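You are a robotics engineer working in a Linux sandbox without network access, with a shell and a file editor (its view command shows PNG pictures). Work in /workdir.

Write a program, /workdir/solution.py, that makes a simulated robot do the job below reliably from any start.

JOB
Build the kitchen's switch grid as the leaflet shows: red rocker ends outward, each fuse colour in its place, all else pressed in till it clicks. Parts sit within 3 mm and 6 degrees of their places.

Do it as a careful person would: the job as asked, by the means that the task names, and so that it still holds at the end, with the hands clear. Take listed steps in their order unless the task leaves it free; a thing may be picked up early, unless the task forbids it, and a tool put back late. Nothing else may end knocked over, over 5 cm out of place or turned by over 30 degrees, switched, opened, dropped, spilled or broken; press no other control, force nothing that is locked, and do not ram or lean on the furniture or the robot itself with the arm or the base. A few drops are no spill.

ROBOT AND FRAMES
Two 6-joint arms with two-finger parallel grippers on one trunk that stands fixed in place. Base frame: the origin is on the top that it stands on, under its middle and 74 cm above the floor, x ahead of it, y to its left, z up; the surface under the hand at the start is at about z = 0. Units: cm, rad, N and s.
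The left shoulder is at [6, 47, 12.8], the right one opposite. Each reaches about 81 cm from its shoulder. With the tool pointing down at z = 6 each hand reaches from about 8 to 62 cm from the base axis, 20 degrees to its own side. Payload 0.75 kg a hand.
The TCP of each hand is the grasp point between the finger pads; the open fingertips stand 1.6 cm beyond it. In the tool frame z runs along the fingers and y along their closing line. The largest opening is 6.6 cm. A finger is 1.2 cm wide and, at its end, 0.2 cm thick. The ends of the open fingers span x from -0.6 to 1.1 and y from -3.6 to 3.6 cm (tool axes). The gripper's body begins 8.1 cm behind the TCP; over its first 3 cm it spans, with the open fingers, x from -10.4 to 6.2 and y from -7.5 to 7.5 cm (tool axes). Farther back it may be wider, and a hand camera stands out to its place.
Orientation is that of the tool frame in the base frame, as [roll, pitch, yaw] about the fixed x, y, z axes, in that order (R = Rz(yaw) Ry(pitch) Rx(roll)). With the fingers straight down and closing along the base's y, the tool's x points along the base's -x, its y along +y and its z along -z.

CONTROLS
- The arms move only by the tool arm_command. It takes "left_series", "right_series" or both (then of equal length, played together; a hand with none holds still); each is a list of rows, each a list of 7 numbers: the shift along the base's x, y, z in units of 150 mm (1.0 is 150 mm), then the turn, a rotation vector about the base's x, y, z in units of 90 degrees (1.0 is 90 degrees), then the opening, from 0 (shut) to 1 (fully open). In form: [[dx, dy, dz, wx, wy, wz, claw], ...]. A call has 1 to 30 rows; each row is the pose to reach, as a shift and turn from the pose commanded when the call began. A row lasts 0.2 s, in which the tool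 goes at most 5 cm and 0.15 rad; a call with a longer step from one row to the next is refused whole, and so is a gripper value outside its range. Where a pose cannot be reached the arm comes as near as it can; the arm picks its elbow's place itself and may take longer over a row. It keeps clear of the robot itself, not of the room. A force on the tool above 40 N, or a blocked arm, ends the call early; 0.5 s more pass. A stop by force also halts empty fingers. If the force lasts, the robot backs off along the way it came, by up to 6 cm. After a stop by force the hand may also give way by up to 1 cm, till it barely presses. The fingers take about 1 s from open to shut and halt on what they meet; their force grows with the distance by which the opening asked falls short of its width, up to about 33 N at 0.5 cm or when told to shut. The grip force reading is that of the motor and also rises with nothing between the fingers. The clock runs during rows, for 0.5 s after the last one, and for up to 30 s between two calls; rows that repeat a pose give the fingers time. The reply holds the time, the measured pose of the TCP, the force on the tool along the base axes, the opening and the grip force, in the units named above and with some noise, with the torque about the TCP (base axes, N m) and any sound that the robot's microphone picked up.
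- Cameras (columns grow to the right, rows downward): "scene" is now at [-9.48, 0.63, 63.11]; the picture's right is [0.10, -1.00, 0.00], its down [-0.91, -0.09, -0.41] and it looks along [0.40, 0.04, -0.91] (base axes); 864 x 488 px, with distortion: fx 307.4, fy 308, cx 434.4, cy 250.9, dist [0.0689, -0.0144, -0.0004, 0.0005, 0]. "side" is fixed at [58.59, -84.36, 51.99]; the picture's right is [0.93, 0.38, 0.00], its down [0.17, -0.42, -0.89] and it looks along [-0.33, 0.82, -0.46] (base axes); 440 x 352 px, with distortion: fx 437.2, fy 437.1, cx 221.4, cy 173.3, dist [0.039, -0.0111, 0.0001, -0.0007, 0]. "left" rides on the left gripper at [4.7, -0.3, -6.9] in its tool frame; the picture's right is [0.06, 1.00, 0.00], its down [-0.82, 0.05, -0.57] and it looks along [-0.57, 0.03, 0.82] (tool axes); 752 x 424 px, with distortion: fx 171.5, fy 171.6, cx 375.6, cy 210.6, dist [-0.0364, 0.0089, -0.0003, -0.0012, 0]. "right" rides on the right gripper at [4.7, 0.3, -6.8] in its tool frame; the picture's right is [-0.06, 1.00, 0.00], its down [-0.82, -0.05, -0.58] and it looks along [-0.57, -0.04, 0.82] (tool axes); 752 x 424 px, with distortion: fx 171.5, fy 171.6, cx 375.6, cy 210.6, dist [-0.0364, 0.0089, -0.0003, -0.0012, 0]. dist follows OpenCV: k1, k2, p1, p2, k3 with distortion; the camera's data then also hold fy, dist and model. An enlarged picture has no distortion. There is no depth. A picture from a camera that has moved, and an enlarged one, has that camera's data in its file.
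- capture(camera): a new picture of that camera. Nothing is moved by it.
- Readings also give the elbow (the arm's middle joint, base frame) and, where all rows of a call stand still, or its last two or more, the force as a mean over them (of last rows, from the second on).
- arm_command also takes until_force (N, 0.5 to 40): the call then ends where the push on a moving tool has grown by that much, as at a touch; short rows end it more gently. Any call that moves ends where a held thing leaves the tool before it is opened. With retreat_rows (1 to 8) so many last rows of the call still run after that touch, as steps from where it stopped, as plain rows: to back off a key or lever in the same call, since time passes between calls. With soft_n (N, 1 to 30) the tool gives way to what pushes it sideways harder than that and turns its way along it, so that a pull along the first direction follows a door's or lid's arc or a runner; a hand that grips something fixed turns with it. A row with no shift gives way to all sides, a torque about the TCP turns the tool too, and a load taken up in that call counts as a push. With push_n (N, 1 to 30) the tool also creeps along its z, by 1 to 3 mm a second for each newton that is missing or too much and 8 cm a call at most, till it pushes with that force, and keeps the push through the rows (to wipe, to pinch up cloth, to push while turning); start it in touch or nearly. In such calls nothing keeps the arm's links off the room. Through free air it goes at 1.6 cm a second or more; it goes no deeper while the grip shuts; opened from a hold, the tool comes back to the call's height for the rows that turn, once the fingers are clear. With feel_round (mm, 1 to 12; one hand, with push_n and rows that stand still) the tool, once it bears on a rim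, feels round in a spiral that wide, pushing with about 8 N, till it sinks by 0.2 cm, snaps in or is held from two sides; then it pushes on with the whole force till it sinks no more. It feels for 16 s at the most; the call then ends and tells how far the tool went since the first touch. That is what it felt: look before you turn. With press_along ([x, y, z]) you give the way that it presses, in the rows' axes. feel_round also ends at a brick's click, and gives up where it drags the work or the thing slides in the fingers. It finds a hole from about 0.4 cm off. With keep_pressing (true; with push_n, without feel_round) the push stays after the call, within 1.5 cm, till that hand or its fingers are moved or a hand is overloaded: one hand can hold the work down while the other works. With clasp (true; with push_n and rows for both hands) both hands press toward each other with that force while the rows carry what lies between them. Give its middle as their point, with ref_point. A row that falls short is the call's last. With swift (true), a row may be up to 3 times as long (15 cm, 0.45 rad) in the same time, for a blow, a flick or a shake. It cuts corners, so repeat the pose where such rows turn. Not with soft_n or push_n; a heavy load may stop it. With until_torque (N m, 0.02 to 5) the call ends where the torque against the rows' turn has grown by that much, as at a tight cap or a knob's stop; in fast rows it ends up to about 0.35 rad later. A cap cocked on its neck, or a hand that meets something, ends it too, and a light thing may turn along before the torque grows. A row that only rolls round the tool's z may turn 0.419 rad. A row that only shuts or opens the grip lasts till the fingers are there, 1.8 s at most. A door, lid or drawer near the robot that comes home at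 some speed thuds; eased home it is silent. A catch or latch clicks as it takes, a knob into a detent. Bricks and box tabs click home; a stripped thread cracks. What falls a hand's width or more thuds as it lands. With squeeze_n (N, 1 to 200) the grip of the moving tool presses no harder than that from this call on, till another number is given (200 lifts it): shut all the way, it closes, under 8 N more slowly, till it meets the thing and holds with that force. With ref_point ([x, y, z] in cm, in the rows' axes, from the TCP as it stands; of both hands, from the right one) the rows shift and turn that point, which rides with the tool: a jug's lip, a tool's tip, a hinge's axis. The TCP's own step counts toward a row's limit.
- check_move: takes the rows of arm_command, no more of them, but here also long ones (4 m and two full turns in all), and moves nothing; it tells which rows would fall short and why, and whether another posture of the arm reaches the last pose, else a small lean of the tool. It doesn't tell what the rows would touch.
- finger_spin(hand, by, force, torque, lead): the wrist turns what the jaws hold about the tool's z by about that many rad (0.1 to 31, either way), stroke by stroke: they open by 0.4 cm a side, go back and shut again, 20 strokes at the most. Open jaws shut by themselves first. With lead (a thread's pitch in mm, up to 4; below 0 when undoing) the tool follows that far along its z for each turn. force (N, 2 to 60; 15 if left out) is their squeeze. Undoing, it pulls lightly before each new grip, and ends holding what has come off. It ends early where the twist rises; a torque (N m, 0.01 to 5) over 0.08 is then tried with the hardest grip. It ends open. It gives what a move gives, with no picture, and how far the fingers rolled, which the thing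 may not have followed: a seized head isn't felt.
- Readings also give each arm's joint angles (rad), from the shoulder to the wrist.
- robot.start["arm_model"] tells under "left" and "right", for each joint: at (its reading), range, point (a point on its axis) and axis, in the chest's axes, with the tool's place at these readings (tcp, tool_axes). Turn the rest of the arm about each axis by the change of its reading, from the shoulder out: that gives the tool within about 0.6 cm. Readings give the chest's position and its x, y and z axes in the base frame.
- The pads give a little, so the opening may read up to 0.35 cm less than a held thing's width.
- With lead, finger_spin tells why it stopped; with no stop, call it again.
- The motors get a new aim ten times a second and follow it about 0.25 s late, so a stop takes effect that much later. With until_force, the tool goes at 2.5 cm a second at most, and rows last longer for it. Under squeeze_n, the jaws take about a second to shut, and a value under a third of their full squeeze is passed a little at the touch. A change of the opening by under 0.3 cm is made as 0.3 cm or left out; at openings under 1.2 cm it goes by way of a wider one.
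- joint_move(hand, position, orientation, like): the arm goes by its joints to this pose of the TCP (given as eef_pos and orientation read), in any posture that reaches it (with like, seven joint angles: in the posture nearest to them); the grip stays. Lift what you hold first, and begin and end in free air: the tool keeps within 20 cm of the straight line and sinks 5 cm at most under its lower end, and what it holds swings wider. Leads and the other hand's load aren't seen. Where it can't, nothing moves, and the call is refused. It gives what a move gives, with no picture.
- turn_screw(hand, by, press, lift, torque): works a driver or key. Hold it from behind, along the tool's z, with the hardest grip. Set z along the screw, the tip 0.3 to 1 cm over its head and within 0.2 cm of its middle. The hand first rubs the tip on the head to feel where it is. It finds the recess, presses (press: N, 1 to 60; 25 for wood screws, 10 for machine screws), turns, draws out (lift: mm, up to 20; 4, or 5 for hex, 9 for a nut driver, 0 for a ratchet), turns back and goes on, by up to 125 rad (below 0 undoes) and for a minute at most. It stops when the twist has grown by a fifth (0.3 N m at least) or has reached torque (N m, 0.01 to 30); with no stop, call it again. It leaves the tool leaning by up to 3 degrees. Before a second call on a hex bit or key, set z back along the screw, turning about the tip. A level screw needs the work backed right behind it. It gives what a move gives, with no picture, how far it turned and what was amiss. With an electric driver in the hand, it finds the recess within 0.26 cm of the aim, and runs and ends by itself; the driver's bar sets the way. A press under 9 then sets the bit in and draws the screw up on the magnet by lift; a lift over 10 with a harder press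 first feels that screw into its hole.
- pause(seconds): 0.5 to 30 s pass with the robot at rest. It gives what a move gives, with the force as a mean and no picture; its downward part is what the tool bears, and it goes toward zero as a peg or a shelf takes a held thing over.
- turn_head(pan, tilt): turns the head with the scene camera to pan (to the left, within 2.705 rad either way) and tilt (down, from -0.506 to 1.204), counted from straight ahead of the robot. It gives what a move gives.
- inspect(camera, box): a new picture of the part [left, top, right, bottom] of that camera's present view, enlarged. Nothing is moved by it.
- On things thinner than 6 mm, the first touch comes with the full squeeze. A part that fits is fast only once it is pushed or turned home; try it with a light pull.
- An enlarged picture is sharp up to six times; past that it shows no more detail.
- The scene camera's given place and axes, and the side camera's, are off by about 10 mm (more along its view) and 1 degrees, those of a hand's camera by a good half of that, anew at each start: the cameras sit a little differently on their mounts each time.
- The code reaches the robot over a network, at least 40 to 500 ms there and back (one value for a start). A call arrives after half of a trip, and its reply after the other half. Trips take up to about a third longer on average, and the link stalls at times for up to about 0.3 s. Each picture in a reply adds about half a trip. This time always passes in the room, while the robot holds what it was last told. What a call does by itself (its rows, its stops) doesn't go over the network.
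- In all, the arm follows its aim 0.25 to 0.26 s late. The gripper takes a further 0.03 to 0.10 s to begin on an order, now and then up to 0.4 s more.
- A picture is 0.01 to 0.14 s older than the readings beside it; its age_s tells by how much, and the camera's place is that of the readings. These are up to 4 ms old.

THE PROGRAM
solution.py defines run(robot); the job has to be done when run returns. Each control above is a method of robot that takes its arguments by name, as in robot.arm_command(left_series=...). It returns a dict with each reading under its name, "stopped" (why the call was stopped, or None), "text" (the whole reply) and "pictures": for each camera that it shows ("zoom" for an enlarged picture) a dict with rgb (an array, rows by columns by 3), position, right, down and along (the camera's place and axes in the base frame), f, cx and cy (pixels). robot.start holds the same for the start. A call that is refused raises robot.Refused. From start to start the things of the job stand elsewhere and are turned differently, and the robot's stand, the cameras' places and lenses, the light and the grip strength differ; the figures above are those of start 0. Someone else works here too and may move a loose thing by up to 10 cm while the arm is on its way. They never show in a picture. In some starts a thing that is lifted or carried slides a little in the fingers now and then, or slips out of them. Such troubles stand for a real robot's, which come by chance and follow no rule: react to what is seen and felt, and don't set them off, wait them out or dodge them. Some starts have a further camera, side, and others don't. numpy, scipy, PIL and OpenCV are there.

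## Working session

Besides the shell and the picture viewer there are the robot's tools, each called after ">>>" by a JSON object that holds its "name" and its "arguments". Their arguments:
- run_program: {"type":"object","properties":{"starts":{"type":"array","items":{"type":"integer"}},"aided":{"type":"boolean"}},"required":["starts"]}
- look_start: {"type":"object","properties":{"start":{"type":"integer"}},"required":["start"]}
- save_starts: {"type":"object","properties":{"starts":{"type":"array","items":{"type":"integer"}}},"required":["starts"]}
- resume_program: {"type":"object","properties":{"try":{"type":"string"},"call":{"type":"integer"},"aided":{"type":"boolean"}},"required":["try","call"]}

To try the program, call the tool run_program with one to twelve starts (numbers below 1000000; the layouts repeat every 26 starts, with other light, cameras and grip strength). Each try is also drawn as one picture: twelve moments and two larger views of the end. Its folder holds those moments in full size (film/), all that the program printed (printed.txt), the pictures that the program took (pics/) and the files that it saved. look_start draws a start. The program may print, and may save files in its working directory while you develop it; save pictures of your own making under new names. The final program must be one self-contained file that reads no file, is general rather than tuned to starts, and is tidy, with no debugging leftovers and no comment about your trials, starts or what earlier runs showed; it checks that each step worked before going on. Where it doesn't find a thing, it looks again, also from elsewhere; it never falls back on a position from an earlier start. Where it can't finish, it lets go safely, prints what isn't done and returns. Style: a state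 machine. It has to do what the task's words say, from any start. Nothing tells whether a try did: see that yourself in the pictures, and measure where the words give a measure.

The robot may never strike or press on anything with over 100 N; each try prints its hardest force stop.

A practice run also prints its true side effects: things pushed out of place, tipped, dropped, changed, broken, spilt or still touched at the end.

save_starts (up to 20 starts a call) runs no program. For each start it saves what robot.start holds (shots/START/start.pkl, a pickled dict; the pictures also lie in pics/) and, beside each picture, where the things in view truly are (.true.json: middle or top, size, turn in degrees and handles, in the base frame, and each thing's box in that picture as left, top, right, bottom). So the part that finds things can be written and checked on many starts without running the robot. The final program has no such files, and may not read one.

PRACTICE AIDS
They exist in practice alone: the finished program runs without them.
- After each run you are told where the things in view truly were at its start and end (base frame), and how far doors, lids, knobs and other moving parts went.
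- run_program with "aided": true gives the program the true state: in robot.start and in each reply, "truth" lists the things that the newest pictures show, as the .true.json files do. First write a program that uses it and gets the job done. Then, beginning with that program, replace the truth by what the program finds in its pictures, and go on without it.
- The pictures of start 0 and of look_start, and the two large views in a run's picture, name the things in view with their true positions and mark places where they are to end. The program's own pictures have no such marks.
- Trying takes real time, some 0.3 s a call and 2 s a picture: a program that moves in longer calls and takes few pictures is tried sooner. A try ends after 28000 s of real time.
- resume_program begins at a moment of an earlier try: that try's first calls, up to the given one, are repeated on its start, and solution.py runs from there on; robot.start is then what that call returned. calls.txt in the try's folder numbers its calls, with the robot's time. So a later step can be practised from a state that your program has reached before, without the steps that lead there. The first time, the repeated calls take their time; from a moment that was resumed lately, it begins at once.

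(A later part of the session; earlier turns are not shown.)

```bash
cd /workdir; cat src/c_vision.py
```

```text
# ---------------------------------------------------------------- pictures

# For each colour, as logarithms: red and blue against green, their spreads, darkest, lightest and usual brightness
# against the mat.
PALETTE = np.array([
    (-0.16, -0.18, 0.045, 0.05, -1.2, 0.3, 0.0),    # MAT
    (0.13, -0.25, 0.055, 0.075, -1.0, 0.45, 0.0),   # WOOD
    (0.0, -0.01, 0.035, 0.05, -0.15, 1.0, 0.45),    # WHITE
    (-0.02, 0.04, 0.045, 0.06, -0.85, 0.2, -0.1),   # GREY
    (0.0, 0.0, 0.035, 0.05, -0.5, 0.6, 0.25),       # SILVER
    (-0.01, 0.03, 0.05, 0.08, -2.0, -0.45, -0.7),   # SLATE
    (0.02, -0.03, 0.06, 0.085, -3.0, -0.65, -1.0),  # BLACK
    (1.15, -0.1, 0.3, 0.15, -2.0, -0.3, -0.8),      # RED
    (0.305, -0.31, 0.055, 0.115, -1.5, -0.2, -0.5), # BROWN
    (0.25, -0.85, 0.13, 0.3, -0.9, 0.4, 0.0),       # GOLD
    (0.05, -0.08, 0.15, 0.2, -3.0, -0.2, -1.0),     # HOLE
    (0.03, -0.03, 0.12, 0.12, -1.0, 0.7, 0.0),      # METAL
    (0.0, -0.02, 0.07, 0.1, -3.0, -0.3, -0.9),      # FINGER
    (0.0, -0.01, 0.06, 0.085, -1.6, 1.0, -0.55),    # SHADED white
    (0.0, 0.0, 9.0, 9.0, -9.0, 9.0, 0.0),           # UNKNOWN
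], np.float32)
NEUTRAL_OVER_MAT = np.array([0.165, 0.0, 0.19])


def colour_cast(rgb):
    """The factors that make white neutral, found from the green mat; None where too little of it shows."""
    logs = np.log(cv2.GaussianBlur(rgb, (0, 0), 1.5)[::2, ::2].reshape(-1, 3) + 4.0)
    tones = logs - logs[:, 1:2]
    mat = (tones[:, 0] + tones[:, 2] < -0.25) & (tones[:, 0] < 0.04) & (logs[:, 1] > 3.9) & (logs[:, 1] < 5.2)
    return np.exp(-np.median(tones[mat], 0) - NEUTRAL_OVER_MAT) if mat.mean() > 0.02 else None


def likeness(tones, colour):
    """How well tones (brightness, red, blue in the last axis) go with a colour or an array of colours: 0 to 1."""
    red, blue, red_spread, blue_spread, darkest, lightest, _ = np.moveaxis(PALETTE[colour], -1, 0)
    light = tones[..., 0]
    outside = np.maximum(np.maximum(darkest - light, light - lightest), 0) / np.float32(0.15)
    miss = ((tones[..., 1] - red) / red_spread) ** 2 + ((tones[..., 2] - blue) / blue_spread) ** 2 + outside ** 2
    return 1 / (1 + (miss / 4) ** 2)


class View:
    """An undistorted picture, its colours set against the mat's, and the pose of its camera.

    white is the colour in which white things are expected."""

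    def __init__(self, picture, T, cast):
        self.T, self.f, self.centre = T, picture['f'], np.array([picture['cx'], picture['cy']])
        self.rgb, self.white = picture['rgb'], WHITE
        self.size = np.array(self.rgb.shape[1::-1])
        smooth = cv2.GaussianBlur(self.rgb.astype(np.float32), (0, 0), 0.8)
        balanced = smooth * cast.astype(np.float32)
        burnt = np.clip((smooth.max(2, keepdims=True) - 235) / 15, 0, 1) * (smooth.min(2, keepdims=True) > 205)
        balanced += burnt * (balanced[..., 1:2] - balanced)
        sample = self.tones(balanced[::6, ::6] / 130).reshape(-1, 3) * (0, 1, 1)
        ground = np.maximum(likeness(sample, MAT), likeness(sample, WOOD)) > 0.7
        green = balanced[::6, ::6, 1].ravel()
        brightness = np.percentile(green[ground], 65) if ground.mean() > 0.05 else 130.0
        self.image = balanced / np.float32(np.clip(brightness, 70, 200))

    @staticmethod
    def tones(colours):
        logs = np.log(colours + np.float32(0.05))
        green = logs[..., 1]
        return np.stack([green - np.float32(0.05), logs[..., 0] - green, logs[..., 2] - green], -1)

    def pixels(self, points):
        seen = apply(inv(self.T), points)
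        return self.f * seen[..., :2] / np.maximum(seen[..., 2:], 0.5) + self.centre

    def rays(self, pixels):
        flat = (np.asarray(pixels) - self.centre) / self.f
        return unit(np.concatenate([flat, np.ones_like(flat[..., :1])], -1) @ self.T[:3, :3].T)

    def shows(self, pixels, margin=3):
        return ((pixels > margin) & (pixels < self.size - 1 - margin)).all(-1)

    def painted(self, placed):
        """For each pixel about the colour that some shapes give it, the mat's where they leave it free or are of wood."""
        canvas = np.full(self.image.shape[:2], MAT, np.uint8)
        solids = [(apply(T, solid.corners), solid.colour) for shape, T in placed for solid in shape.solids if solid.colour != WOOD]
        for corners, colour in sorted(solids, key=lambda entry: entry[0][:, 2].max()):
            cv2.fillConvexPoly(canvas, cv2.convexHull(self.pixels(corners).astype(np.int32)), colour)
        return canvas

    def colours(self, pixels):
        """The colours at a two-dimensional array of pixels."""
        return cv2.remap(self.image, pixels.astype(np.float32), None, cv2.INTER_LINEAR, borderMode=cv2.BORDER_REPLICATE)


def trace(placed, eye, rays):
    """What rays meet among (shape, pose) pairs: length, colour, face normal and the pair's index (-1 for none)."""
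    length, colour = np.full(len(rays), np.inf), np.full(len(rays), UNKNOWN)
    normal, index = np.tile(EZ, (len(rays), 1)), np.full(len(rays), -1)
    for k, (shape, T) in enumerate(placed):
        towards = apply(T, shape.middle) - eye
        near = np.flatnonzero(towards @ towards - np.maximum(rays @ towards, 0) ** 2 < shape.radius ** 2)
        if len(near):
            reach, face = shape.cast(apply(inv(T), eye), rays[near] @ T[:3, :3])
            first = reach < length[near]
            near, face = near[first], face[first]
            length[near], colour[near] = reach[first], shape.colours[shape.solid_of[face]]
            normal[near], index[near] = shape.normals[face] @ T[:3, :3].T, k
    return length, colour, normal, index


class Outline:
    """The edges of some shapes that a view should show, with the colours to be expected on both sides."""

    def __init__(self, view, placed, others=(), most=900):
        eye = view.T[:3, 3]
        rows = []
        for shape, T in placed:
            points, along, n1, n2 = shape.edges
            sight = apply(inv(T), eye) - points
            front1, front2 = (sight * n1).sum(1) > 0, (sight * n2).sum(1) > 0
            keep = (front1 != front2) | (front1 & ((n1 * n2).sum(1) < 0.85))
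            rows.append(np.c_[apply(T, points[keep]), along[keep] @ T[:3, :3].T])
        rows = np.vstack(rows)
        rows = rows[view.shows(view.pixels(rows[:, :3]), 5) & ((rows[:, :3] - eye) @ view.T[:3, 2] > 1)]
        if len(rows) > most:
            rows = rows[np.linspace(0, len(rows) - 1, most).astype(int)]
        points, along = rows[:, :3], rows[:, 3:]
        pixels, across = self.project(view, points, along)
        rays = view.rays(np.vstack([pixels - 1.8 * across, pixels, pixels + 1.8 * across]))
        length, colour, normal, _ = (np.array(np.split(a, 3)) for a in trace([*placed, *others], eye, rays))
        colour[colour == WHITE] = view.white
        distance = np.linalg.norm(points - eye, axis=1)
        light = PALETTE[colour, 6] + 0.35 * (normal[..., 2] - 1)
        light += np.where((colour == UNKNOWN) & np.isin(colour[::-1], (GREY, BROWN, RED)), np.nan, 0)
        bent = (normal[0] * normal[2]).sum(1) < 0.85
        distinct = (colour[0] != colour[2]) | bent | (np.abs(np.minimum(length[0], 1e4) - np.minimum(length[2], 1e4)) > 0.5)
        keep = (length[1] > distance - 0.12) & (length.min(0) > distance - 1.0) & distinct & (colour[::2] != FINGER).any(0)
        self.points, self.along, self.sides = points[keep], along[keep], colour[::2, keep]
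        self.step = np.nan_to_num(light[2] - light[0])[keep]

    @staticmethod
    def project(view, points, along):
        pixels = view.pixels(points)
        tangent = unit(view.pixels(points + 0.01 * along) - pixels)
        return pixels, tangent[:, ::-1] * (-1, 1)

    def search(self, view, motion, reach):
        """For each edge point after the motion: the best pixel within reach across the edge, and its worth."""
        pixels, across = self.project(view, apply(motion, self.points), self.along @ motion[:3, :3].T)
        steps = np.arange(-reach - 2, reach + 3)
        line = pixels[:, None] + steps[:, None] * across[:, None]
        aside = across[:, None, ::-1] * (-1.2, 1.2)
        colours = (view.colours(line) + view.colours(line + aside) + view.colours(line - aside)) / 3
        tones = view.tones(colours)
        before, after = tones[:, :-4], tones[:, 4:]
        left, right = self.sides[0][:, None], self.sides[1][:, None]
        fitting = (0.12 + 0.88 * likeness(before, left)) * (0.12 + 0.88 * likeness(after, right))
        fitting *= 1 - 0.6 * np.where(left == UNKNOWN, likeness(before, right), (right == UNKNOWN) * likeness(after, left))
        fitting *= np.where((after[..., 0] - before[..., 0]) * self.step[:, None] * (np.abs(self.step[:, None]) > 0.2) < 0, 0.25, 1)
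        slope = np.linalg.norm(colours[:, 2:] - colours[:, :-2], axis=2)
        peak = (slope[:, 1:-1] >= slope[:, :-2]) & (slope[:, 1:-1] > slope[:, 2:])
        contrast = slope[:, 1:-1] / (colours[:, 2:-2, 1] + 0.3)
        worth = peak * fitting * contrast ** 2 / (contrast ** 2 + 0.06 ** 2)
        best = (worth * np.exp(-(steps[2:-2] / (1.3 * reach)) ** 2)).argmax(1)
        rows = np.arange(len(best))
        a, b, c = (slope[rows, best + k] for k in range(3))
        shift = steps[2:-2][best] + np.clip(0.5 * (a - c) / np.minimum(a - 2 * b + c, -1e-6), -1, 1)
        return pixels + shift[:, None] * across, across, worth[rows, best]


class Fit:
    """Shapes moved as one body till their edges lie on those of a view.

    T is the body's pose, information its weight as a nudge, and support the share of edges that were found.
    spread is what is known beforehand: six standard deviations or a 6 x 6 information matrix."""

    def __init__(self, view, placed, T, others=(), reaches=(10, 6, 3, 2), spread=(2, 2, 2, 0.3, 0.3, 0.3), most=900):
        prior = np.diag(1 / np.square(spread)) if np.ndim(spread) == 1 else spread
        self.T, self.information, self.support, self.count = T, np.zeros((6, 6)), 0.0, 0
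        eye, (right, down, ahead) = view.T[:3, 3], view.T[:3, :3].T
        for stage, reach in enumerate(reaches):
            if stage % 2 == 0:
                drawn = self.T
                outline = Outline(view, [(shape, drawn @ inv(T) @ own) for shape, own in placed], others, most)
                if len(outline.points) < 8:
                    self.support = 0.0
                    return
            found, across, worth = outline.search(view, self.T @ inv(drawn), reach)
            sideways = across @ np.array([right, down])
            planes = sideways - ((found - view.centre) / view.f * across).sum(1)[:, None] * ahead
            for tolerance in np.maximum(reach / np.array([1.2, 2.0, 3.0]), 0.7):
                points = apply(self.T @ inv(drawn), outline.points)
                gradient = planes * (view.f / np.maximum((points - eye) @ ahead, 0.5))[:, None]
                miss = -(gradient * (points - eye)).sum(1)
                J = np.c_[gradient, np.cross(points - self.T[:3, 3], gradient)]
                weight = worth / (1 + (miss / tolerance) ** 2) ** 2 / max(1.0, tolerance) ** 2 / 4
                self.information = J.T @ (J * weight[:, None])
                pull = J.T @ (weight * miss) + prior @ offset(T, self.T)
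                self.T = nudged(self.T, np.linalg.solve(self.information + prior, pull))
        self.count = len(worth)
        self.support = float((worth * np.exp(-0.5 * miss ** 2)).mean())
```

```bash
cd /workdir; cat src/d_search.py
```

```text
# ---------------------------------------------------------------- finding things in pictures

def square_grid(count, step):
    """Points (x, y) of a grid about the origin, as an array of rows and columns."""
    line = (np.arange(count) - (count - 1) / 2) * step
    return np.stack(np.meshgrid(line, line), -1)


def sight_axes(rays):
    """For each ray a rotation whose z runs along it."""
    side = unit(np.cross(rays, np.where(np.abs(rays[..., :1]) < 0.9, EX, EY)))
    return np.stack([side, np.cross(rays, side), rays], -1)


class Cover:
    """How a thing's colours agree with the pixels that it would cover, apart from what the others hide."""

    def __init__(self, view, thing, others=(), count=40):
        eye = view.T[:3, 3]
        step = 2 * thing.shape.radius / count
        points = thing.middle + square_grid(count, step).reshape(-1, 2) @ sight_axes(unit(thing.middle - eye))[:, :2].T
        pixels = view.pixels(points)
        (length, colour), (beyond, behind) = (trace(placed, eye, unit(points - eye))[:2] for placed in ([thing], others))
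        own = (length < beyond) & view.shows(pixels)
        self.colour, self.area = colour[own], own.sum() * step ** 2
        tones = view.tones(view.colours(pixels[None])[0, own])
        self.match = likeness(tones, self.colour)
        ground = np.maximum(likeness(tones, MAT), likeness(tones, WOOD))
        ground = np.maximum(ground, 0.7 * likeness(tones, behind[own]) * (behind[own] != UNKNOWN))
        self.gain = float((1.4 * self.match - 0.4 - 0.8 * ground).sum() * step ** 2)
        around = ~own & np.isin(behind, (WOOD, UNKNOWN)) & view.shows(pixels)
        tones = view.tones(view.colours(pixels[None])[0, around])
        self.spill = float(likeness(tones, thing.shape.colours[0]).sum() / (around.sum() + 50))

    def share(self, colour):
        return float(self.match[self.colour == colour].sum() / ((self.colour == colour).sum() + 1))


def find_level_thing(view, placed, height, yaws, middle, span):
    """Level poses within span of the middle where some shapes go best with the view's colours, the best first."""
    eye, step = view.T[:3, 3], 0.5
    top = height + placed[0][0].high[2]
    count = int(2 * placed[0][0].radius / step) + 12
    around = square_grid(count + int(2 * span / step), step)
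    pixels = view.pixels(np.dstack([around + middle, np.full(around.shape[:2], top)]))
    tones, shown = view.tones(view.colours(pixels)), view.shows(pixels)
    evidence = {colour: 2 * likeness(tones, colour) - 1 for colour in (SLATE, SILVER)}
    evidence[WOOD] = likeness(tones, WOOD) - likeness(tones, MAT)
    evidence[WHITE] = 2 * np.maximum(likeness(tones, WHITE), likeness(tones, GREY)) - 1
    rays = unit(np.c_[square_grid(count, step).reshape(-1, 2) + middle, np.full(count ** 2, top)] - eye)
    found = []
    for yaw in yaws:
        colours = trace([(shape, level(*middle, height, yaw) @ T) for shape, T in placed], eye, rays)[1].reshape(count, count)
        scores, area = 0, 0
        for colour in evidence.keys() & set(colours.ravel()):
            inside = (colours == colour).astype(np.float32)
            near = cv2.dilate(inside, np.ones((7, 7)))
            scores = scores + cv2.matchTemplate((evidence[colour] * shown).astype(np.float32), 2 * inside - near, cv2.TM_CCORR)
            area += near.sum()
        _, score, _, corner = cv2.minMaxLoc(scores)
        found.append((score / area, level(*(middle + np.array(corner) * step - span), height, yaw)))
    return [T for _, T in sorted(found, key=lambda entry: -entry[0])]


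class Templates:
    """Small pictures of a part from all sides, for a first guess at its pose."""

    SIDE = 22

    def __init__(self, shape, colours):
        self.shape, self.step = shape, (2 * shape.radius + 0.3) / self.SIDE
        count = 3 * self.SIDE
        grid = square_grid(count, self.step / 3).reshape(-1, 2)
        heights = 1 - (np.arange(180) + 0.5) / 90
        angles = np.arange(180) * np.pi * (3 - 5 ** 0.5)
        sights = np.c_[np.sqrt(1 - heights ** 2)[:, None] * np.c_[np.cos(angles), np.sin(angles)], heights]
        pictures, turns = [], []
        for axes in sight_axes(sights[sights[:, 0] > 0]):
            eye = shape.middle - 35 * axes[:, 2]
            colour = trace([(shape, np.eye(4))], eye, unit(35 * axes[:, 2] + grid @ axes[:, :2].T))[1].reshape(count, count)
            layers = np.dstack([colour == c for c in colours] + [colour != UNKNOWN]).astype(np.float32)
            for angle in np.arange(0, 360, 15):
                spin = cv2.getRotationMatrix2D(((count - 1) / 2, (count - 1) / 2), float(-angle), 1)
                pictures.append(cv2.resize(cv2.warpAffine(layers, spin, (count, count)), (self.SIDE, self.SIDE),
                                           interpolation=cv2.INTER_AREA).ravel())
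                turns.append(rot(EZ * np.radians(angle)) @ axes.T)
        self.pictures, self.turns = np.array(pictures), np.array(turns)

    def guesses(self, view, layers, points, ups, most, each):
        """For the best few of the points: the likeliest poses of a part whose middle lies there, first
        in any turn and then in the stances that have one of the ups upward."""
        axes = sight_axes(unit(points - view.T[:3, 3]))
        grid = square_grid(self.SIDE, self.step).reshape(-1, 2)
        pixels = view.pixels(points[:, None] + grid @ axes[:, :, :2].transpose(0, 2, 1)).astype(np.float32)
        patches = cv2.remap(layers, pixels, None, cv2.INTER_LINEAR).reshape(len(points), -1)
        scores = patches @ self.pictures.T * self.step ** 2
        groups = []
        while len(groups) < most and scores.max() > 0.05 * self.shape.radius ** 2:
            apart = np.linalg.norm(points - points[scores.max(1).argmax()], axis=1)
            near = np.flatnonzero(apart < 0.3 * self.shape.radius)
            best, where = scores[near].max(0), near[scores[near].argmax(0)]
            turns = axes[where] @ self.turns
            found = poses(points[where] - turns @ self.shape.middle, turns)
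            standing = [k for up in ups for k in self.unlike(np.where(turns[:, 2] @ up > 0.96, best, -np.inf), 2)
                        if best[k] > best.max() - 0.25 * self.shape.radius ** 2]
            groups.append((found[self.unlike(best, each)], found[standing]))
            scores[apart < 0.8 * self.shape.radius] = -np.inf
        return groups

    def unlike(self, scores, count):
        """The numbers of the best pictures that differ clearly in their turn."""
        scores, numbers = scores.copy(), []
        while len(numbers) < count and scores.max() > -np.inf:
            numbers.append(scores.argmax())
            for alike in (self.turns[numbers[-1]], self.turns[numbers[-1]] * (-1, -1, 1)):
                scores[(self.turns * alike).sum((1, 2)) > 1 + 2 * np.cos(0.5)] = -np.inf
        return numbers


FAMILIES = {'module': ('holder', (WHITE, GREY)), 'grommet': ('grommet', (BLACK,)),
            **{kind: (kind, (colour, METAL)) for kind, colour in FUSES.items()}}


def stances(x_lean, y_lean):
    """What is upward in a part's frame as it stands on its foot, its head or one of its sides."""
    sides = [rot(axis * way * np.radians(angle)) @ EZ for axis, angle in ((EY, x_lean), (EX, y_lean)) for way in (-1, 1)]
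    return np.array([EZ, -EZ, *sides])


UPS = {'module': stances(86, 88), 'grommet': stances(90, 62), **dict.fromkeys(FUSES, stances(86, 86))}
FREE, ON_TABLE = (1, 1, 1, 0.3, 0.3, 0.3), (0.8, 0.8, 0.02, 0.006, 0.006, 0.3)
KINS = (('grommet',), ('frame',), ('switch', 'holder'), tuple(FUSES), ('plate',))


def kin_of(kind):
    """The kinds that can be taken for this one."""
    return next(kinds for kinds in KINS if kind in kinds)


def family_of(kind):
    return 'module' if kind in ('switch', 'holder') else kind


@functools.lru_cache(maxsize=None)
def templates(family):
    kind, colours = FAMILIES['red fuse' if family in FUSES else family]
    return templates('red fuse') if family in FUSES and family != 'red fuse' else Templates(SHAPES[kind], colours)


class Sighting(Thing):
    """A small part fitted to a view, with a score for how much of the picture it explains."""

    def __init__(self, view, kind, T, others, reach=0.5, spread=FREE):
        shape = SHAPES[kind]
        scale = view.f / np.linalg.norm(apply(T, shape.middle) - view.T[:3, 3])
        first = int(np.clip(reach * scale, 3, 22))
        self.fit = Fit(view, [(shape, T)], T, others, (first, (first + 2) // 2, (first + 8) // 4, 2), spread, 260)
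        super().__init__(kind, self.fit.T)
        self.cover, self.spread, self.eye = Cover(view, self, others), spread, view.T[:3, 3]
        self.score = self.cover.gain + self.cover.area * (0.8 * self.fit.support + 0.1 * (spread is ON_TABLE) * (1 + (kind in FUSES)))
        self.quality = self.score / max(self.cover.area, 0.6 * shape.radius ** 2)
        self.plausible = self.quality > 0.55 and self.fit.support > 0.2 and self.cover.spill < 0.1 + 0.7 * self.fit.support * self.quality


def rested(thing, eye, relief):
    """The thing's pose, slid along the line of sight till it touches what is under it."""
    sight = unit(thing.middle - eye)
    shifts = np.arange(-5, 5, 0.025)[:, None] * sight
    points = apply(thing.T, thing.shape.corners) + shifts[:, None]
    free = np.flatnonzero((points[..., 2] >= relief.at(points, -0.4)).all(1))
    return shifted(thing.T, shifts[free[-1] if len(free) else 0])


def toppled(kind, T):
    """The turn of a part in the stance nearest to a pose."""
    ups = UPS[family_of(kind)]
    up = T[:3, :3] @ ups[(ups @ T[2, :3]).argmax()]
    return rot(unit(np.cross(up, EZ)) * np.arccos(min(up[2], 1))) @ T[:3, :3]


def standing(view, kind, T, others, relief):
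    """The sighting of a part in the stance nearest to a pose, as a list that is empty if it cannot stand there."""
    shape, R = SHAPES[kind], toppled(kind, T)
    T = pose(apply(T, shape.middle) - R @ shape.middle, R)
    for reach in (0.5, 0.25):
        T = rested(Thing(kind, T), view.T[:3, 3], relief)
        sighting = Sighting(view, kind, T, others, reach, ON_TABLE)
        T = sighting.T
        if abs(rested(sighting, view.T[:3, 3], relief)[2, 3] - T[2, 3]) < 0.15:
            borne = relief.at(sighting.middle, 0.4) > apply(T, shape.corners)[:, 2].min() - 0.15
            return [sighting] if borne else []
    return []


def best_sighting(view, kind, free, stood, others, relief):
    """The best fit from some guesses at a part's pose: in any turn, and in its stances."""
    best = max((Sighting(view, kind, T, others) for T in free), key=lambda s: s.score)
    if kind != 'grommet' and best.quality > 0.25:
        best = max([best, *(s for T in [best.T, *stood] for s in standing(view, kind, T, others, relief))], key=lambda s: s.score)
    if kind != 'grommet' and best.quality > 0.5 and best.spread is FREE:
        about_middle = [pose(best.shape.middle) @ turn(axis, angle) @ pose(-best.shape.middle)
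                        for axis, angle in ((EZ, -1), (EZ, -0.5), (EZ, 0.5), (EZ, 1), (EX, -0.3), (EX, 0.3), (EY, -0.3), (EY, 0.3))]
        best = max([best, *(Sighting(view, kind, best.T @ T, others) for T in about_middle)], key=lambda s: s.score)
    if family_of(kind) == 'module' and best.quality > 0.5:
        best = variants(view, best, others)[0]
    return best


def variants(view, sighting, others):
    """The part as each of its kin, and as a switch either way round, the likeliest first."""
    found = [Sighting(view, kind, sighting.T @ T, others, 0.25, sighting.spread) for kind in kin_of(sighting.kind)
             for T in [np.eye(4), HALF_TURN][:1 + (kind == 'switch')]]
    for variant in found:
        if variant.kind not in FUSES:
            variant.score += 2 * variant.cover.share(RED) + variant.cover.share(HOLE)
    return sorted(found, key=lambda s: -s.score)


def identified(view, sighting, others, known):
    """The sighting as the kind that the view clearly shows, or else as the thing that it was known for."""
    found = variants(view, sighting, others)
    close = [s for s in found if s.score > found[0].score - 0.5]
    best = max(close, key=lambda s: (s.kind == known.kind, s.T[:3, 1] @ known.T[:3, 1]))
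    best.sure = len(close) == 1 or (known.sure and best.kind == known.kind)
    print('    variants', [(s.kind, round(float(s.score), 2)) for s in found])  # dev
    return best


def find_parts(view, families, points, others, relief, most=6, each=5, thorough=False):
    """Sightings of small parts whose middles lie at about some of the points; if thorough, also in front of the others."""
    eye = view.T[:3, 3]
    scale = view.f / np.median(np.linalg.norm(points - eye, axis=1))
    pixels = view.pixels(points)
    points, pixels = points[view.shows(pixels)], pixels[view.shows(pixels)].astype(int)
    if not len(points):
        return []
    tones = view.tones(view.image)
    ground = np.maximum(likeness(tones, MAT), likeness(tones, WOOD))
    expected = view.painted(others)
    explained = (expected != MAT) * (likeness(tones, expected) if thorough else np.float32(1))
    free = 1 - cv2.dilate(explained, None)
    sightings = []
    for family in families:
        kind, colours = FAMILIES[family]
        layers = np.dstack([1.4 * likeness(tones, colour) for colour in colours] + [-0.4 - 0.8 * ground]) * free[..., None]
        width = int(scale * (2.2 if family == 'module' else 1.3))
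        filled = layers[..., :-1].max(2) if family == 'module' else layers[..., 0]
        likely = cv2.blur(filled * (1 - ground), (width, width)) - 1.2 * cv2.blur(filled * (1 - ground), (5 * width, 5 * width))
        likely = likely[pixels[:, 1], pixels[:, 0]]
        chosen = np.argsort(-likely)[:min(700, (likely > (0.45 if family == 'module' else 0.3)).sum())]
        if not len(chosen):
            continue
        layers = cv2.GaussianBlur(layers, (0, 0), 0.35 * scale * templates(family).step)
        for loose, stood in templates(family).guesses(view, layers, points[chosen], UPS[family], most, each):
            sightings.append(best_sighting(view, kind, loose, stood, others, relief))
    return sightings
```

```bash
cd /workdir; cat src/e_chain.py src/f_arm.py
```

```text
# ---------------------------------------------------------------- kinematics

def spin(axis, angles):
    """Rotations about the x, y or z axis (0, 1, 2) for an array of angles."""
    R = np.zeros(np.shape(angles) + (3, 3))
    a, b = (axis + 1) % 3, (axis + 2) % 3
    R[..., axis, axis] = 1
    R[..., a, a] = R[..., b, b] = np.cos(angles)
    R[..., b, a] = np.sin(angles)
    R[..., a, b] = -R[..., b, a]
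    return R


def poses(positions, R):
    T = np.zeros(np.broadcast_shapes(np.shape(positions)[:-1], R.shape[:-2]) + (4, 4))
    T[..., :3, :3], T[..., :3, 3], T[..., 3, 3] = R, positions, 1
    return T


class Chain:
    """One arm's six joints: waist, shoulder, elbow, forearm roll, wrist and tool roll."""

    AXES = (2, 1, 1, 0, 1, 0)
    TOOL = np.array([-EZ, EY, EX]).T

    def __init__(self, model, chest):
        real = [k for k, axis in enumerate(model['axis']) if np.any(axis)]
        at, limits, points, axes = (np.array(model[key])[real] for key in ('at', 'range', 'point', 'axis'))
        self.shoulder = points[1] + chest
        self.upper, self.fore, self.hand = np.linalg.norm(np.diff([*points[[1, 2, 4]], model['tcp']], axis=0), axis=1)
        q = self.angles(pose(model['tcp'] + chest, np.array(model['tool_axes']).T))
        signs = np.sign((self.joints(q)[0] * axes).sum(1))
        self.limits = np.sort(q[:, None] + signs[:, None] * (limits - at[:, None]), axis=1)

    def joints(self, q):
        """Each joint's axis and a point on it, and the tool's pose."""
        R, point, axes, points = np.eye(3), self.shoulder, [], []
        for angle, axis, length in zip(q, self.AXES, (0, self.upper, self.fore, 0, self.hand, 0)):
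            R = R @ spin(axis, angle)
            axes.append(R[:, axis])
            points.append(point)
            point = point + length * R[:, 0]
        return np.array(axes), np.array(points), pose(point, R @ self.TOOL)

    def tool(self, q):
        return self.joints(q)[2]

    def jacobian(self, q, point):
        """How each joint nudges a frame that rides with the tool at this point."""
        axes, points, _ = self.joints(q)
        return np.vstack([np.cross(axes, point - points).T, axes.T])

    def levers(self, q):
        """How far each joint lifts the hand's weight, in units of 30 cm per rad."""
        return self.jacobian(q, apply(self.tool(q), (-2, 0, -12)))[2] / 30

    def angles(self, T):
        """The joint angles for tool poses; the elbow is straight where they are out of reach."""
        x, y, z = np.moveaxis(T[..., :3, 3] - self.hand * T[..., :3, 2] - self.shoulder, -1, 0)
        waist, far = np.arctan2(y, x), np.sqrt(x * x + y * y + z * z)
        elbow = np.arccos(np.clip((far ** 2 - self.upper ** 2 - self.fore ** 2) / (2 * self.upper * self.fore), -1, 1))
        shoulder = -np.arctan2(z, np.hypot(x, y)) - np.arctan2(self.fore * np.sin(elbow), self.upper + self.fore * np.cos(elbow))
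        M = spin(1, -shoulder - elbow) @ spin(2, -waist) @ T[..., :3, :3] @ self.TOOL.T
        return np.stack([waist, shoulder, elbow, np.arctan2(M[..., 1, 0], -M[..., 2, 0]),
                         np.arccos(np.clip(M[..., 0, 0], -1, 1)), np.arctan2(M[..., 0, 1], M[..., 0, 2])], -1)


# ---------------------------------------------------------------- one arm with its camera

SHORT = 'out of reach'


class Trouble(Exception):
    """A step did not work out."""


def camera_pose(picture):
    axes = np.array([picture['right'], picture['down'], picture['along']]).T
    return pose(picture['position'], Rotation.from_matrix(axes).as_matrix())


def enlarge(robot, camera, whole, direction, f):
    """An enlarged picture of about this focal length, centred on a direction in the camera's axes."""
    size = np.array(whole['rgb'].shape[1::-1])
    half = size / 2 * min(whole['f'] / f, 1)
    middle = np.clip(whole['f'] * direction[:2] / max(direction[2], 0.1) + (whole['cx'], whole['cy']), half, size - half)
    return robot.inspect(camera=camera, box=[int(v) for v in (*(middle - half), *(middle + half))])['pictures']['zoom']


class Calibration:
    """A Kalman filter from joint readings to the true pose of the finger tips.

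    It holds the joints' offsets, their yield under the hand's weight, their play, and nudges of base and tip."""

    TIP = pose((0.35, 0, 1.6))
    SPREAD = np.array([[0.02, 0.015, 0.015, 0.04, 0.04, 0.04], [1e-4, 0.006, 0.006, 0.012, 0.012, 1e-4],
                       [0.002, 0.002, 0.002, 0.004, 0.004, 0.004], [1.5, 1.5, 0.2, 0.003, 0.003, 0.003],
                       [0.25, 0.1, 0.15, 0.012, 0.012, 0.012]])
    NOISE = np.array([0.02, 0.02, 0.02, 0.0015, 0.0015, 0.0015])

    def __init__(self, chain):
        self.chain = chain
        self.values = np.zeros((5, 6))
        self.covariance = np.diag(self.SPREAD.ravel() ** 2)

    def offsets(self, q):
        return self.values[0] + self.values[1] * self.chain.levers(q) + self.values[2]

    def tip(self, q):
        return nudged(np.eye(4), self.values[3]) @ self.chain.tool(q + self.offsets(q)) @ nudged(self.TIP, self.values[4])

    def rough_angles(self, tips):
        tools = inv(nudged(np.eye(4), self.values[3])) @ tips @ inv(nudged(self.TIP, self.values[4]))
        return self.chain.angles(tools) - self.values[0]

    def angles(self, tip):
        q = self.rough_angles(tip)
        return q + self.values[0] - self.offsets(q)

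    def travelled(self, angle):
        """What was learnt about the play fades as the joints turn."""
        kept = np.ones((5, 6))
        kept[2] = np.exp(-0.05 - angle / 0.6)
        self.values *= kept
        kept = kept.ravel()
        self.covariance = self.covariance * np.outer(kept, kept) + np.diag((1 - kept ** 2) * self.SPREAD.ravel() ** 2)
        self.covariance[[18, 19], [18, 19]] += angle * 0.015 ** 2

    def slopes(self, q, point):
        tip = self.tip(q)
        J = self.chain.jacobian(q + self.offsets(q), point - self.values[3, :3])
        base, hand = (np.block([[R, np.cross(R.T, point - origin).T], [np.zeros((3, 3)), R]])
                      for R, origin in ((np.eye(3), self.values[3, :3]), (tip[:3, :3], tip[:3, 3])))
        return np.hstack([J, J * self.chain.levers(q), J, base, hand])

    def doubt(self, q, point):
        H = self.slopes(q, point)
        return H @ self.covariance @ H.T

    def learn(self, q, mount, seen, information):
        """Takes in where a picture shows the camera to be."""
        information = information - information @ np.linalg.solve(information + np.diag(self.NOISE ** -2), information)
        start = self.values.copy()
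        for _ in range(2):
            H = self.slopes(q, seen[:3, 3])
            gain = self.covariance @ H.T @ np.linalg.solve(information @ H @ self.covariance @ H.T + np.eye(6), information)
            miss = offset(seen, self.tip(q) @ mount) + H @ (self.values - start).ravel()
            self.values = start + (gain @ miss).reshape(5, 6)
        self.covariance = self.covariance - gain @ H @ self.covariance
        self.covariance = (self.covariance + self.covariance.T) / 2


class Arm:
    """Moves the finger tips to poses in the world, allowing for the sag, friction and softness of the joints."""

    SAG = np.array([0, -0.007, -0.002, 0, -0.002, 0])
    SAG_BY_LEVER = np.array([0, 0.007, 0.0045, 0.016, 0.026, 0])
    FRICTION = np.array([0.005, 0.0088, 0.0078, 0.0026, 0.002, 0.0045])
    STIFFNESS = np.array([6500, 18500, 19000, 5000, 4500, 900])    # N cm per rad
    FULL_OPENING = 6.68
    FAST, CALM, SLOW = (8.0, 0.28), (3.0, 0.09), (0.8, 0.04)       # cm and rad a row

    def __init__(self, robot, hand):
        self.robot, self.hand, self.side = robot, hand, 1 if hand == 'left' else -1
        self.chain = Chain(robot.start['arm_model'][hand], np.array(robot.start['chest position']))
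        self.calibration = Calibration(self.chain)
        self.read(robot.start)
        self.whole = robot.start['pictures'][hand]
        self.lens = inv(self.chain.tool(self.q)) @ camera_pose(self.whole)
        self.mount = inv(Calibration.TIP) @ self.lens
        self.cast = colour_cast(self.whole['rgb'])
        self.claw, self.held, self.clicked = 1.0, None, False
        self.forget_aim()

    @property
    def tip(self):
        return self.calibration.tip(self.q)

    def read(self, reply):
        R = Rotation.from_euler('xyz', reply[self.hand + '_orientation']).as_matrix()
        self.q = self.chain.angles(pose(reply[self.hand + '_eef_pos'], R))
        self.width, self.force = reply[self.hand + '_grip_width'], np.array(reply[self.hand + '_ft_force'])

    def sag(self, q):
        return self.SAG + self.SAG_BY_LEVER * self.chain.levers(q)

    def yielding(self, q, force):
        return self.chain.jacobian(q, apply(self.chain.tool(q), Calibration.TIP[:3, 3]))[:3].T @ force / self.STIFFNESS

    def forget_aim(self):
        """The commanded pose is not reported, so it is estimated: here anew, and after each free move better."""
        self.aim = self.q + self.sag(self.q) + self.yielding(self.q, -self.force)
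        self.aim_variance = np.full(6, 0.02 ** 2)

    def observe_aim(self, before):
        step = self.q - before
        lag = self.aim - self.q - self.sag(self.q)
        moved = np.abs(step) > 0.004
        miss = lag - np.where(moved, self.FRICTION * np.sign(step), np.clip(lag, -1.2 * self.FRICTION, 1.2 * self.FRICTION))
        self.aim_variance += (0.002 * min(np.abs(step).max(), 1.5)) ** 2 + 1e-7
        gain = np.where(moved | (miss != 0), self.aim_variance / (self.aim_variance + 0.003 ** 2), 0)
        self.aim = self.aim - gain * miss
        self.aim_variance *= 1 - gain

    def can_reach(self, tips, margin=0.0):
        """Which tip poses keep the joints off their limits, the elbow bent, the wrist out of line and the arm off the mast."""
        q = self.calibration.rough_angles(tips)
        inside = (q > self.chain.limits[:, 0] + 0.08 + margin) & (q < self.chain.limits[:, 1] - 0.08 - margin)
        wrist, mast = (point - self.chain.shoulder[:2] for point in (backed(tips, self.chain.hand + 1.6)[..., :2, 3], MAST.middle[:2]))
        nearest = wrist * np.clip(wrist @ mast / (wrist * wrist).sum(-1), 0, 1)[..., None]
        clear = np.linalg.norm(nearest - mast, axis=-1) > 12 + 20 * margin
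        return inside.all(-1) & (q[..., 2] > 0.25 + 2 * margin) & (q[..., 4] > 0.35 + margin) & (np.abs(q[..., 5]) < 2.9 - margin) & clear

    def stretch(self, a, b, pace):
        """Tool poses, one a row, from one set of joint angles to another; on a short way the tool keeps to a straight line."""
        start, end = self.chain.tool(a), self.chain.tool(b)
        distance, angle = gap(start, end)
        for count in itertools.count(max(1, int(distance / pace[0]), int(np.abs(b - a).max() / 0.3))):
            shares = np.arange(count + 1) / count
            shares = shares * shares * (3 - 2 * shares) if pace == self.FAST else shares
            if distance < 22 and angle < (0.1 if pace == self.FAST else 0.5):
                way = [nudged(start, share * offset(end, start)) for share in shares]
            else:
                way = [self.chain.tool(a + share * (b - a)) for share in shares]
            if (np.array([gap(u, v) for u, v in zip(way, way[1:])]) < 1.45 * np.array(pace)).all():
                return way[1:]

    def move(self, *steps, pace=CALM, force=None, touching=False, hold=0):
        """Goes through steps, each a pose of the tips or an opening in cm; force is the push meant at the poses."""
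        rows, aim, q, before = [], self.aim, self.q, self.q
        for step in steps:
            if np.ndim(step):
                goal = self.calibration.angles(step)
                target = goal + self.sag(goal) + self.FRICTION * np.tanh((goal - q) / 0.003)
                target += 0 if force is None else self.yielding(goal, force)
                target = np.where((np.abs(goal - q) < 0.0015) & (np.abs(target - aim) < self.FRICTION), aim, target)
                rows += [(T, self.claw) for T in self.stretch(aim, target, pace)]
                aim, q = target, goal
            else:
                self.claw = min(step / self.FULL_OPENING, 1.0)
                rows.append((self.chain.tool(aim), self.claw))
        rows += rows[-1:] * (hold + (pace == self.FAST))
        try:
            self.play(rows, pace == self.FAST)
        finally:
            self.calibration.travelled(np.abs(self.q - before).max())
        if force is None and not touching:
            self.observe_aim(before)

    def correct(self, goal):
        """Goes to a pose again after friction has left the tips off it."""
        self.aim_variance += 0.004 ** 2
        self.move(goal)

    def settle(self, goal, tolerance):
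        self.move(goal)
        for _ in range(2):
            if gap(self.tip, goal)[0] > tolerance:
                self.correct(goal)

    def command(self, series, **options):
        """Plays rows, listens for a part that clicks in or pops out, and tells what hindered the move, if anything."""
        reply = self.robot.arm_command(**{self.hand + '_series': series}, **options)
        self.read(reply)
        sounds = str(reply.get('heard'))
        self.clicked = (self.clicked or 'snap' in sounds or 'click' in sounds) and 'pop' not in sounds
        if options.get('feel_round') or any(word in reply['text'] for word in ('heard', 'short', 'stopped')): print('   TEXT', ' | '.join(l for l in reply['text'].split('\n') if not l.startswith(('left', 'right', 'chest', 'head', 'time')))[:300])  # dev
        return reply['stopped'] or (SHORT if SHORT in reply['text'] else None)

    def play(self, rows, swift):
        while rows:
            start = self.chain.tool(self.aim)
            steps = [offset(T, start) for T, _ in rows[:30]]
            count = next((k for k, step in enumerate(steps) if np.linalg.norm(step[3:]) > 3.05), len(steps))
            count = next((k for k in range(1, count) if np.linalg.norm(steps[k][3:] - steps[k - 1][3:]) > 1), count)
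            hindrance = self.command([[*(step[:3] / 15).tolist(), *(step[3:] / (np.pi / 2)).tolist(), float(claw)]
                                    for step, (_, claw) in zip(steps[:count], rows)], swift=swift)
            self.aim, rows = self.chain.angles(rows[count - 1][0]), rows[count:]
            if hindrance and (hindrance != SHORT or gap(self.chain.tool(self.q), self.chain.tool(self.aim))[0] > 2.0):
                self.forget_aim()
                raise Trouble(f'the {self.hand} arm was hindered: {hindrance}')
            if hindrance:
                self.aim_variance += 0.02 ** 2

    def feel_round(self, reach_mm, push):
        """Rubs what is held round on a rim till it sinks in."""
        self.command([[0, 0, 0, 0, 0, 0, float(self.claw)]] * 2, feel_round=reach_mm, push_n=push, press_along=[0, 0, -1])
        self.forget_aim()

    def look(self, point=(0, 0, 3), zoom=2.0):
        """A view from the hand's camera, centred on a point in the tip frame."""
        picture = enlarge(self.robot, self.hand, self.whole, apply(inv(self.mount), point), zoom * self.whole['f'])
        self.q = self.chain.angles(camera_pose(picture) @ inv(self.lens))
        if self.cast is None:
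            self.cast = colour_cast(picture['rgb'])
        view = View(picture, self.tip @ self.mount, np.ones(3) if self.cast is None else self.cast)
        view.q = self.q
        return view

    def in_view(self):
        """The fingers and what they hold, as (shape, pose) pairs."""
        held = [] if self.held is None else [(self.held.shape, self.tip @ self.held.T)]
        return [(fingers_shape(round(self.width, 2)), self.tip), *held]

    def find_fingers(self, views):
        """Measures how the camera sits on the hand, from the outline of the open fingers near their ends."""
        shape, spread = Shape(fingers_shape(round(self.width, 2)).solids, 0.06), (3, 3, 3, 0.01, 0.01, 0.012)
        shape.edges = [column[shape.edges[0][:, 2] > -3.6] for column in shape.edges]
        shifts = itertools.product(np.linspace(-1.6, 1.6, 4), np.linspace(-1.8, 1.8, 5), np.linspace(-2, 2, 5))
        starts, found = [pose(shift) for shift in shifts], []
        for view in views:
            view.T = self.mount
        for view in views:
            T = max((Fit(view, [(shape, T)], T, (), (20, 12, 6, 3), spread, 200) for T in starts), key=lambda fit: fit.support).T
            found.append([Fit(other, [(shape, T)], T, (), (3, 2, 2), spread) for other in views])
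            if np.mean([fit.support for fit in found[-1]]) > 0.55:
                break
        fits = max(found, key=lambda fits: sum(fit.support for fit in fits))
        step = np.median([offset(fit.T, np.eye(4)) for fit in fits], axis=0)
        print('fingers', self.hand, step.round(3), [round(float(np.mean([f.support for f in fs])), 2) for fs in found], np.ptp([f.T[:3, 3] for f in fits], axis=0).round(2))  # dev
        if np.mean([fit.support for fit in fits]) < 0.35:
            raise Trouble(f'the {self.hand} camera does not show its fingers')
        self.mount = inv(nudged(np.eye(4), step)) @ self.mount
```

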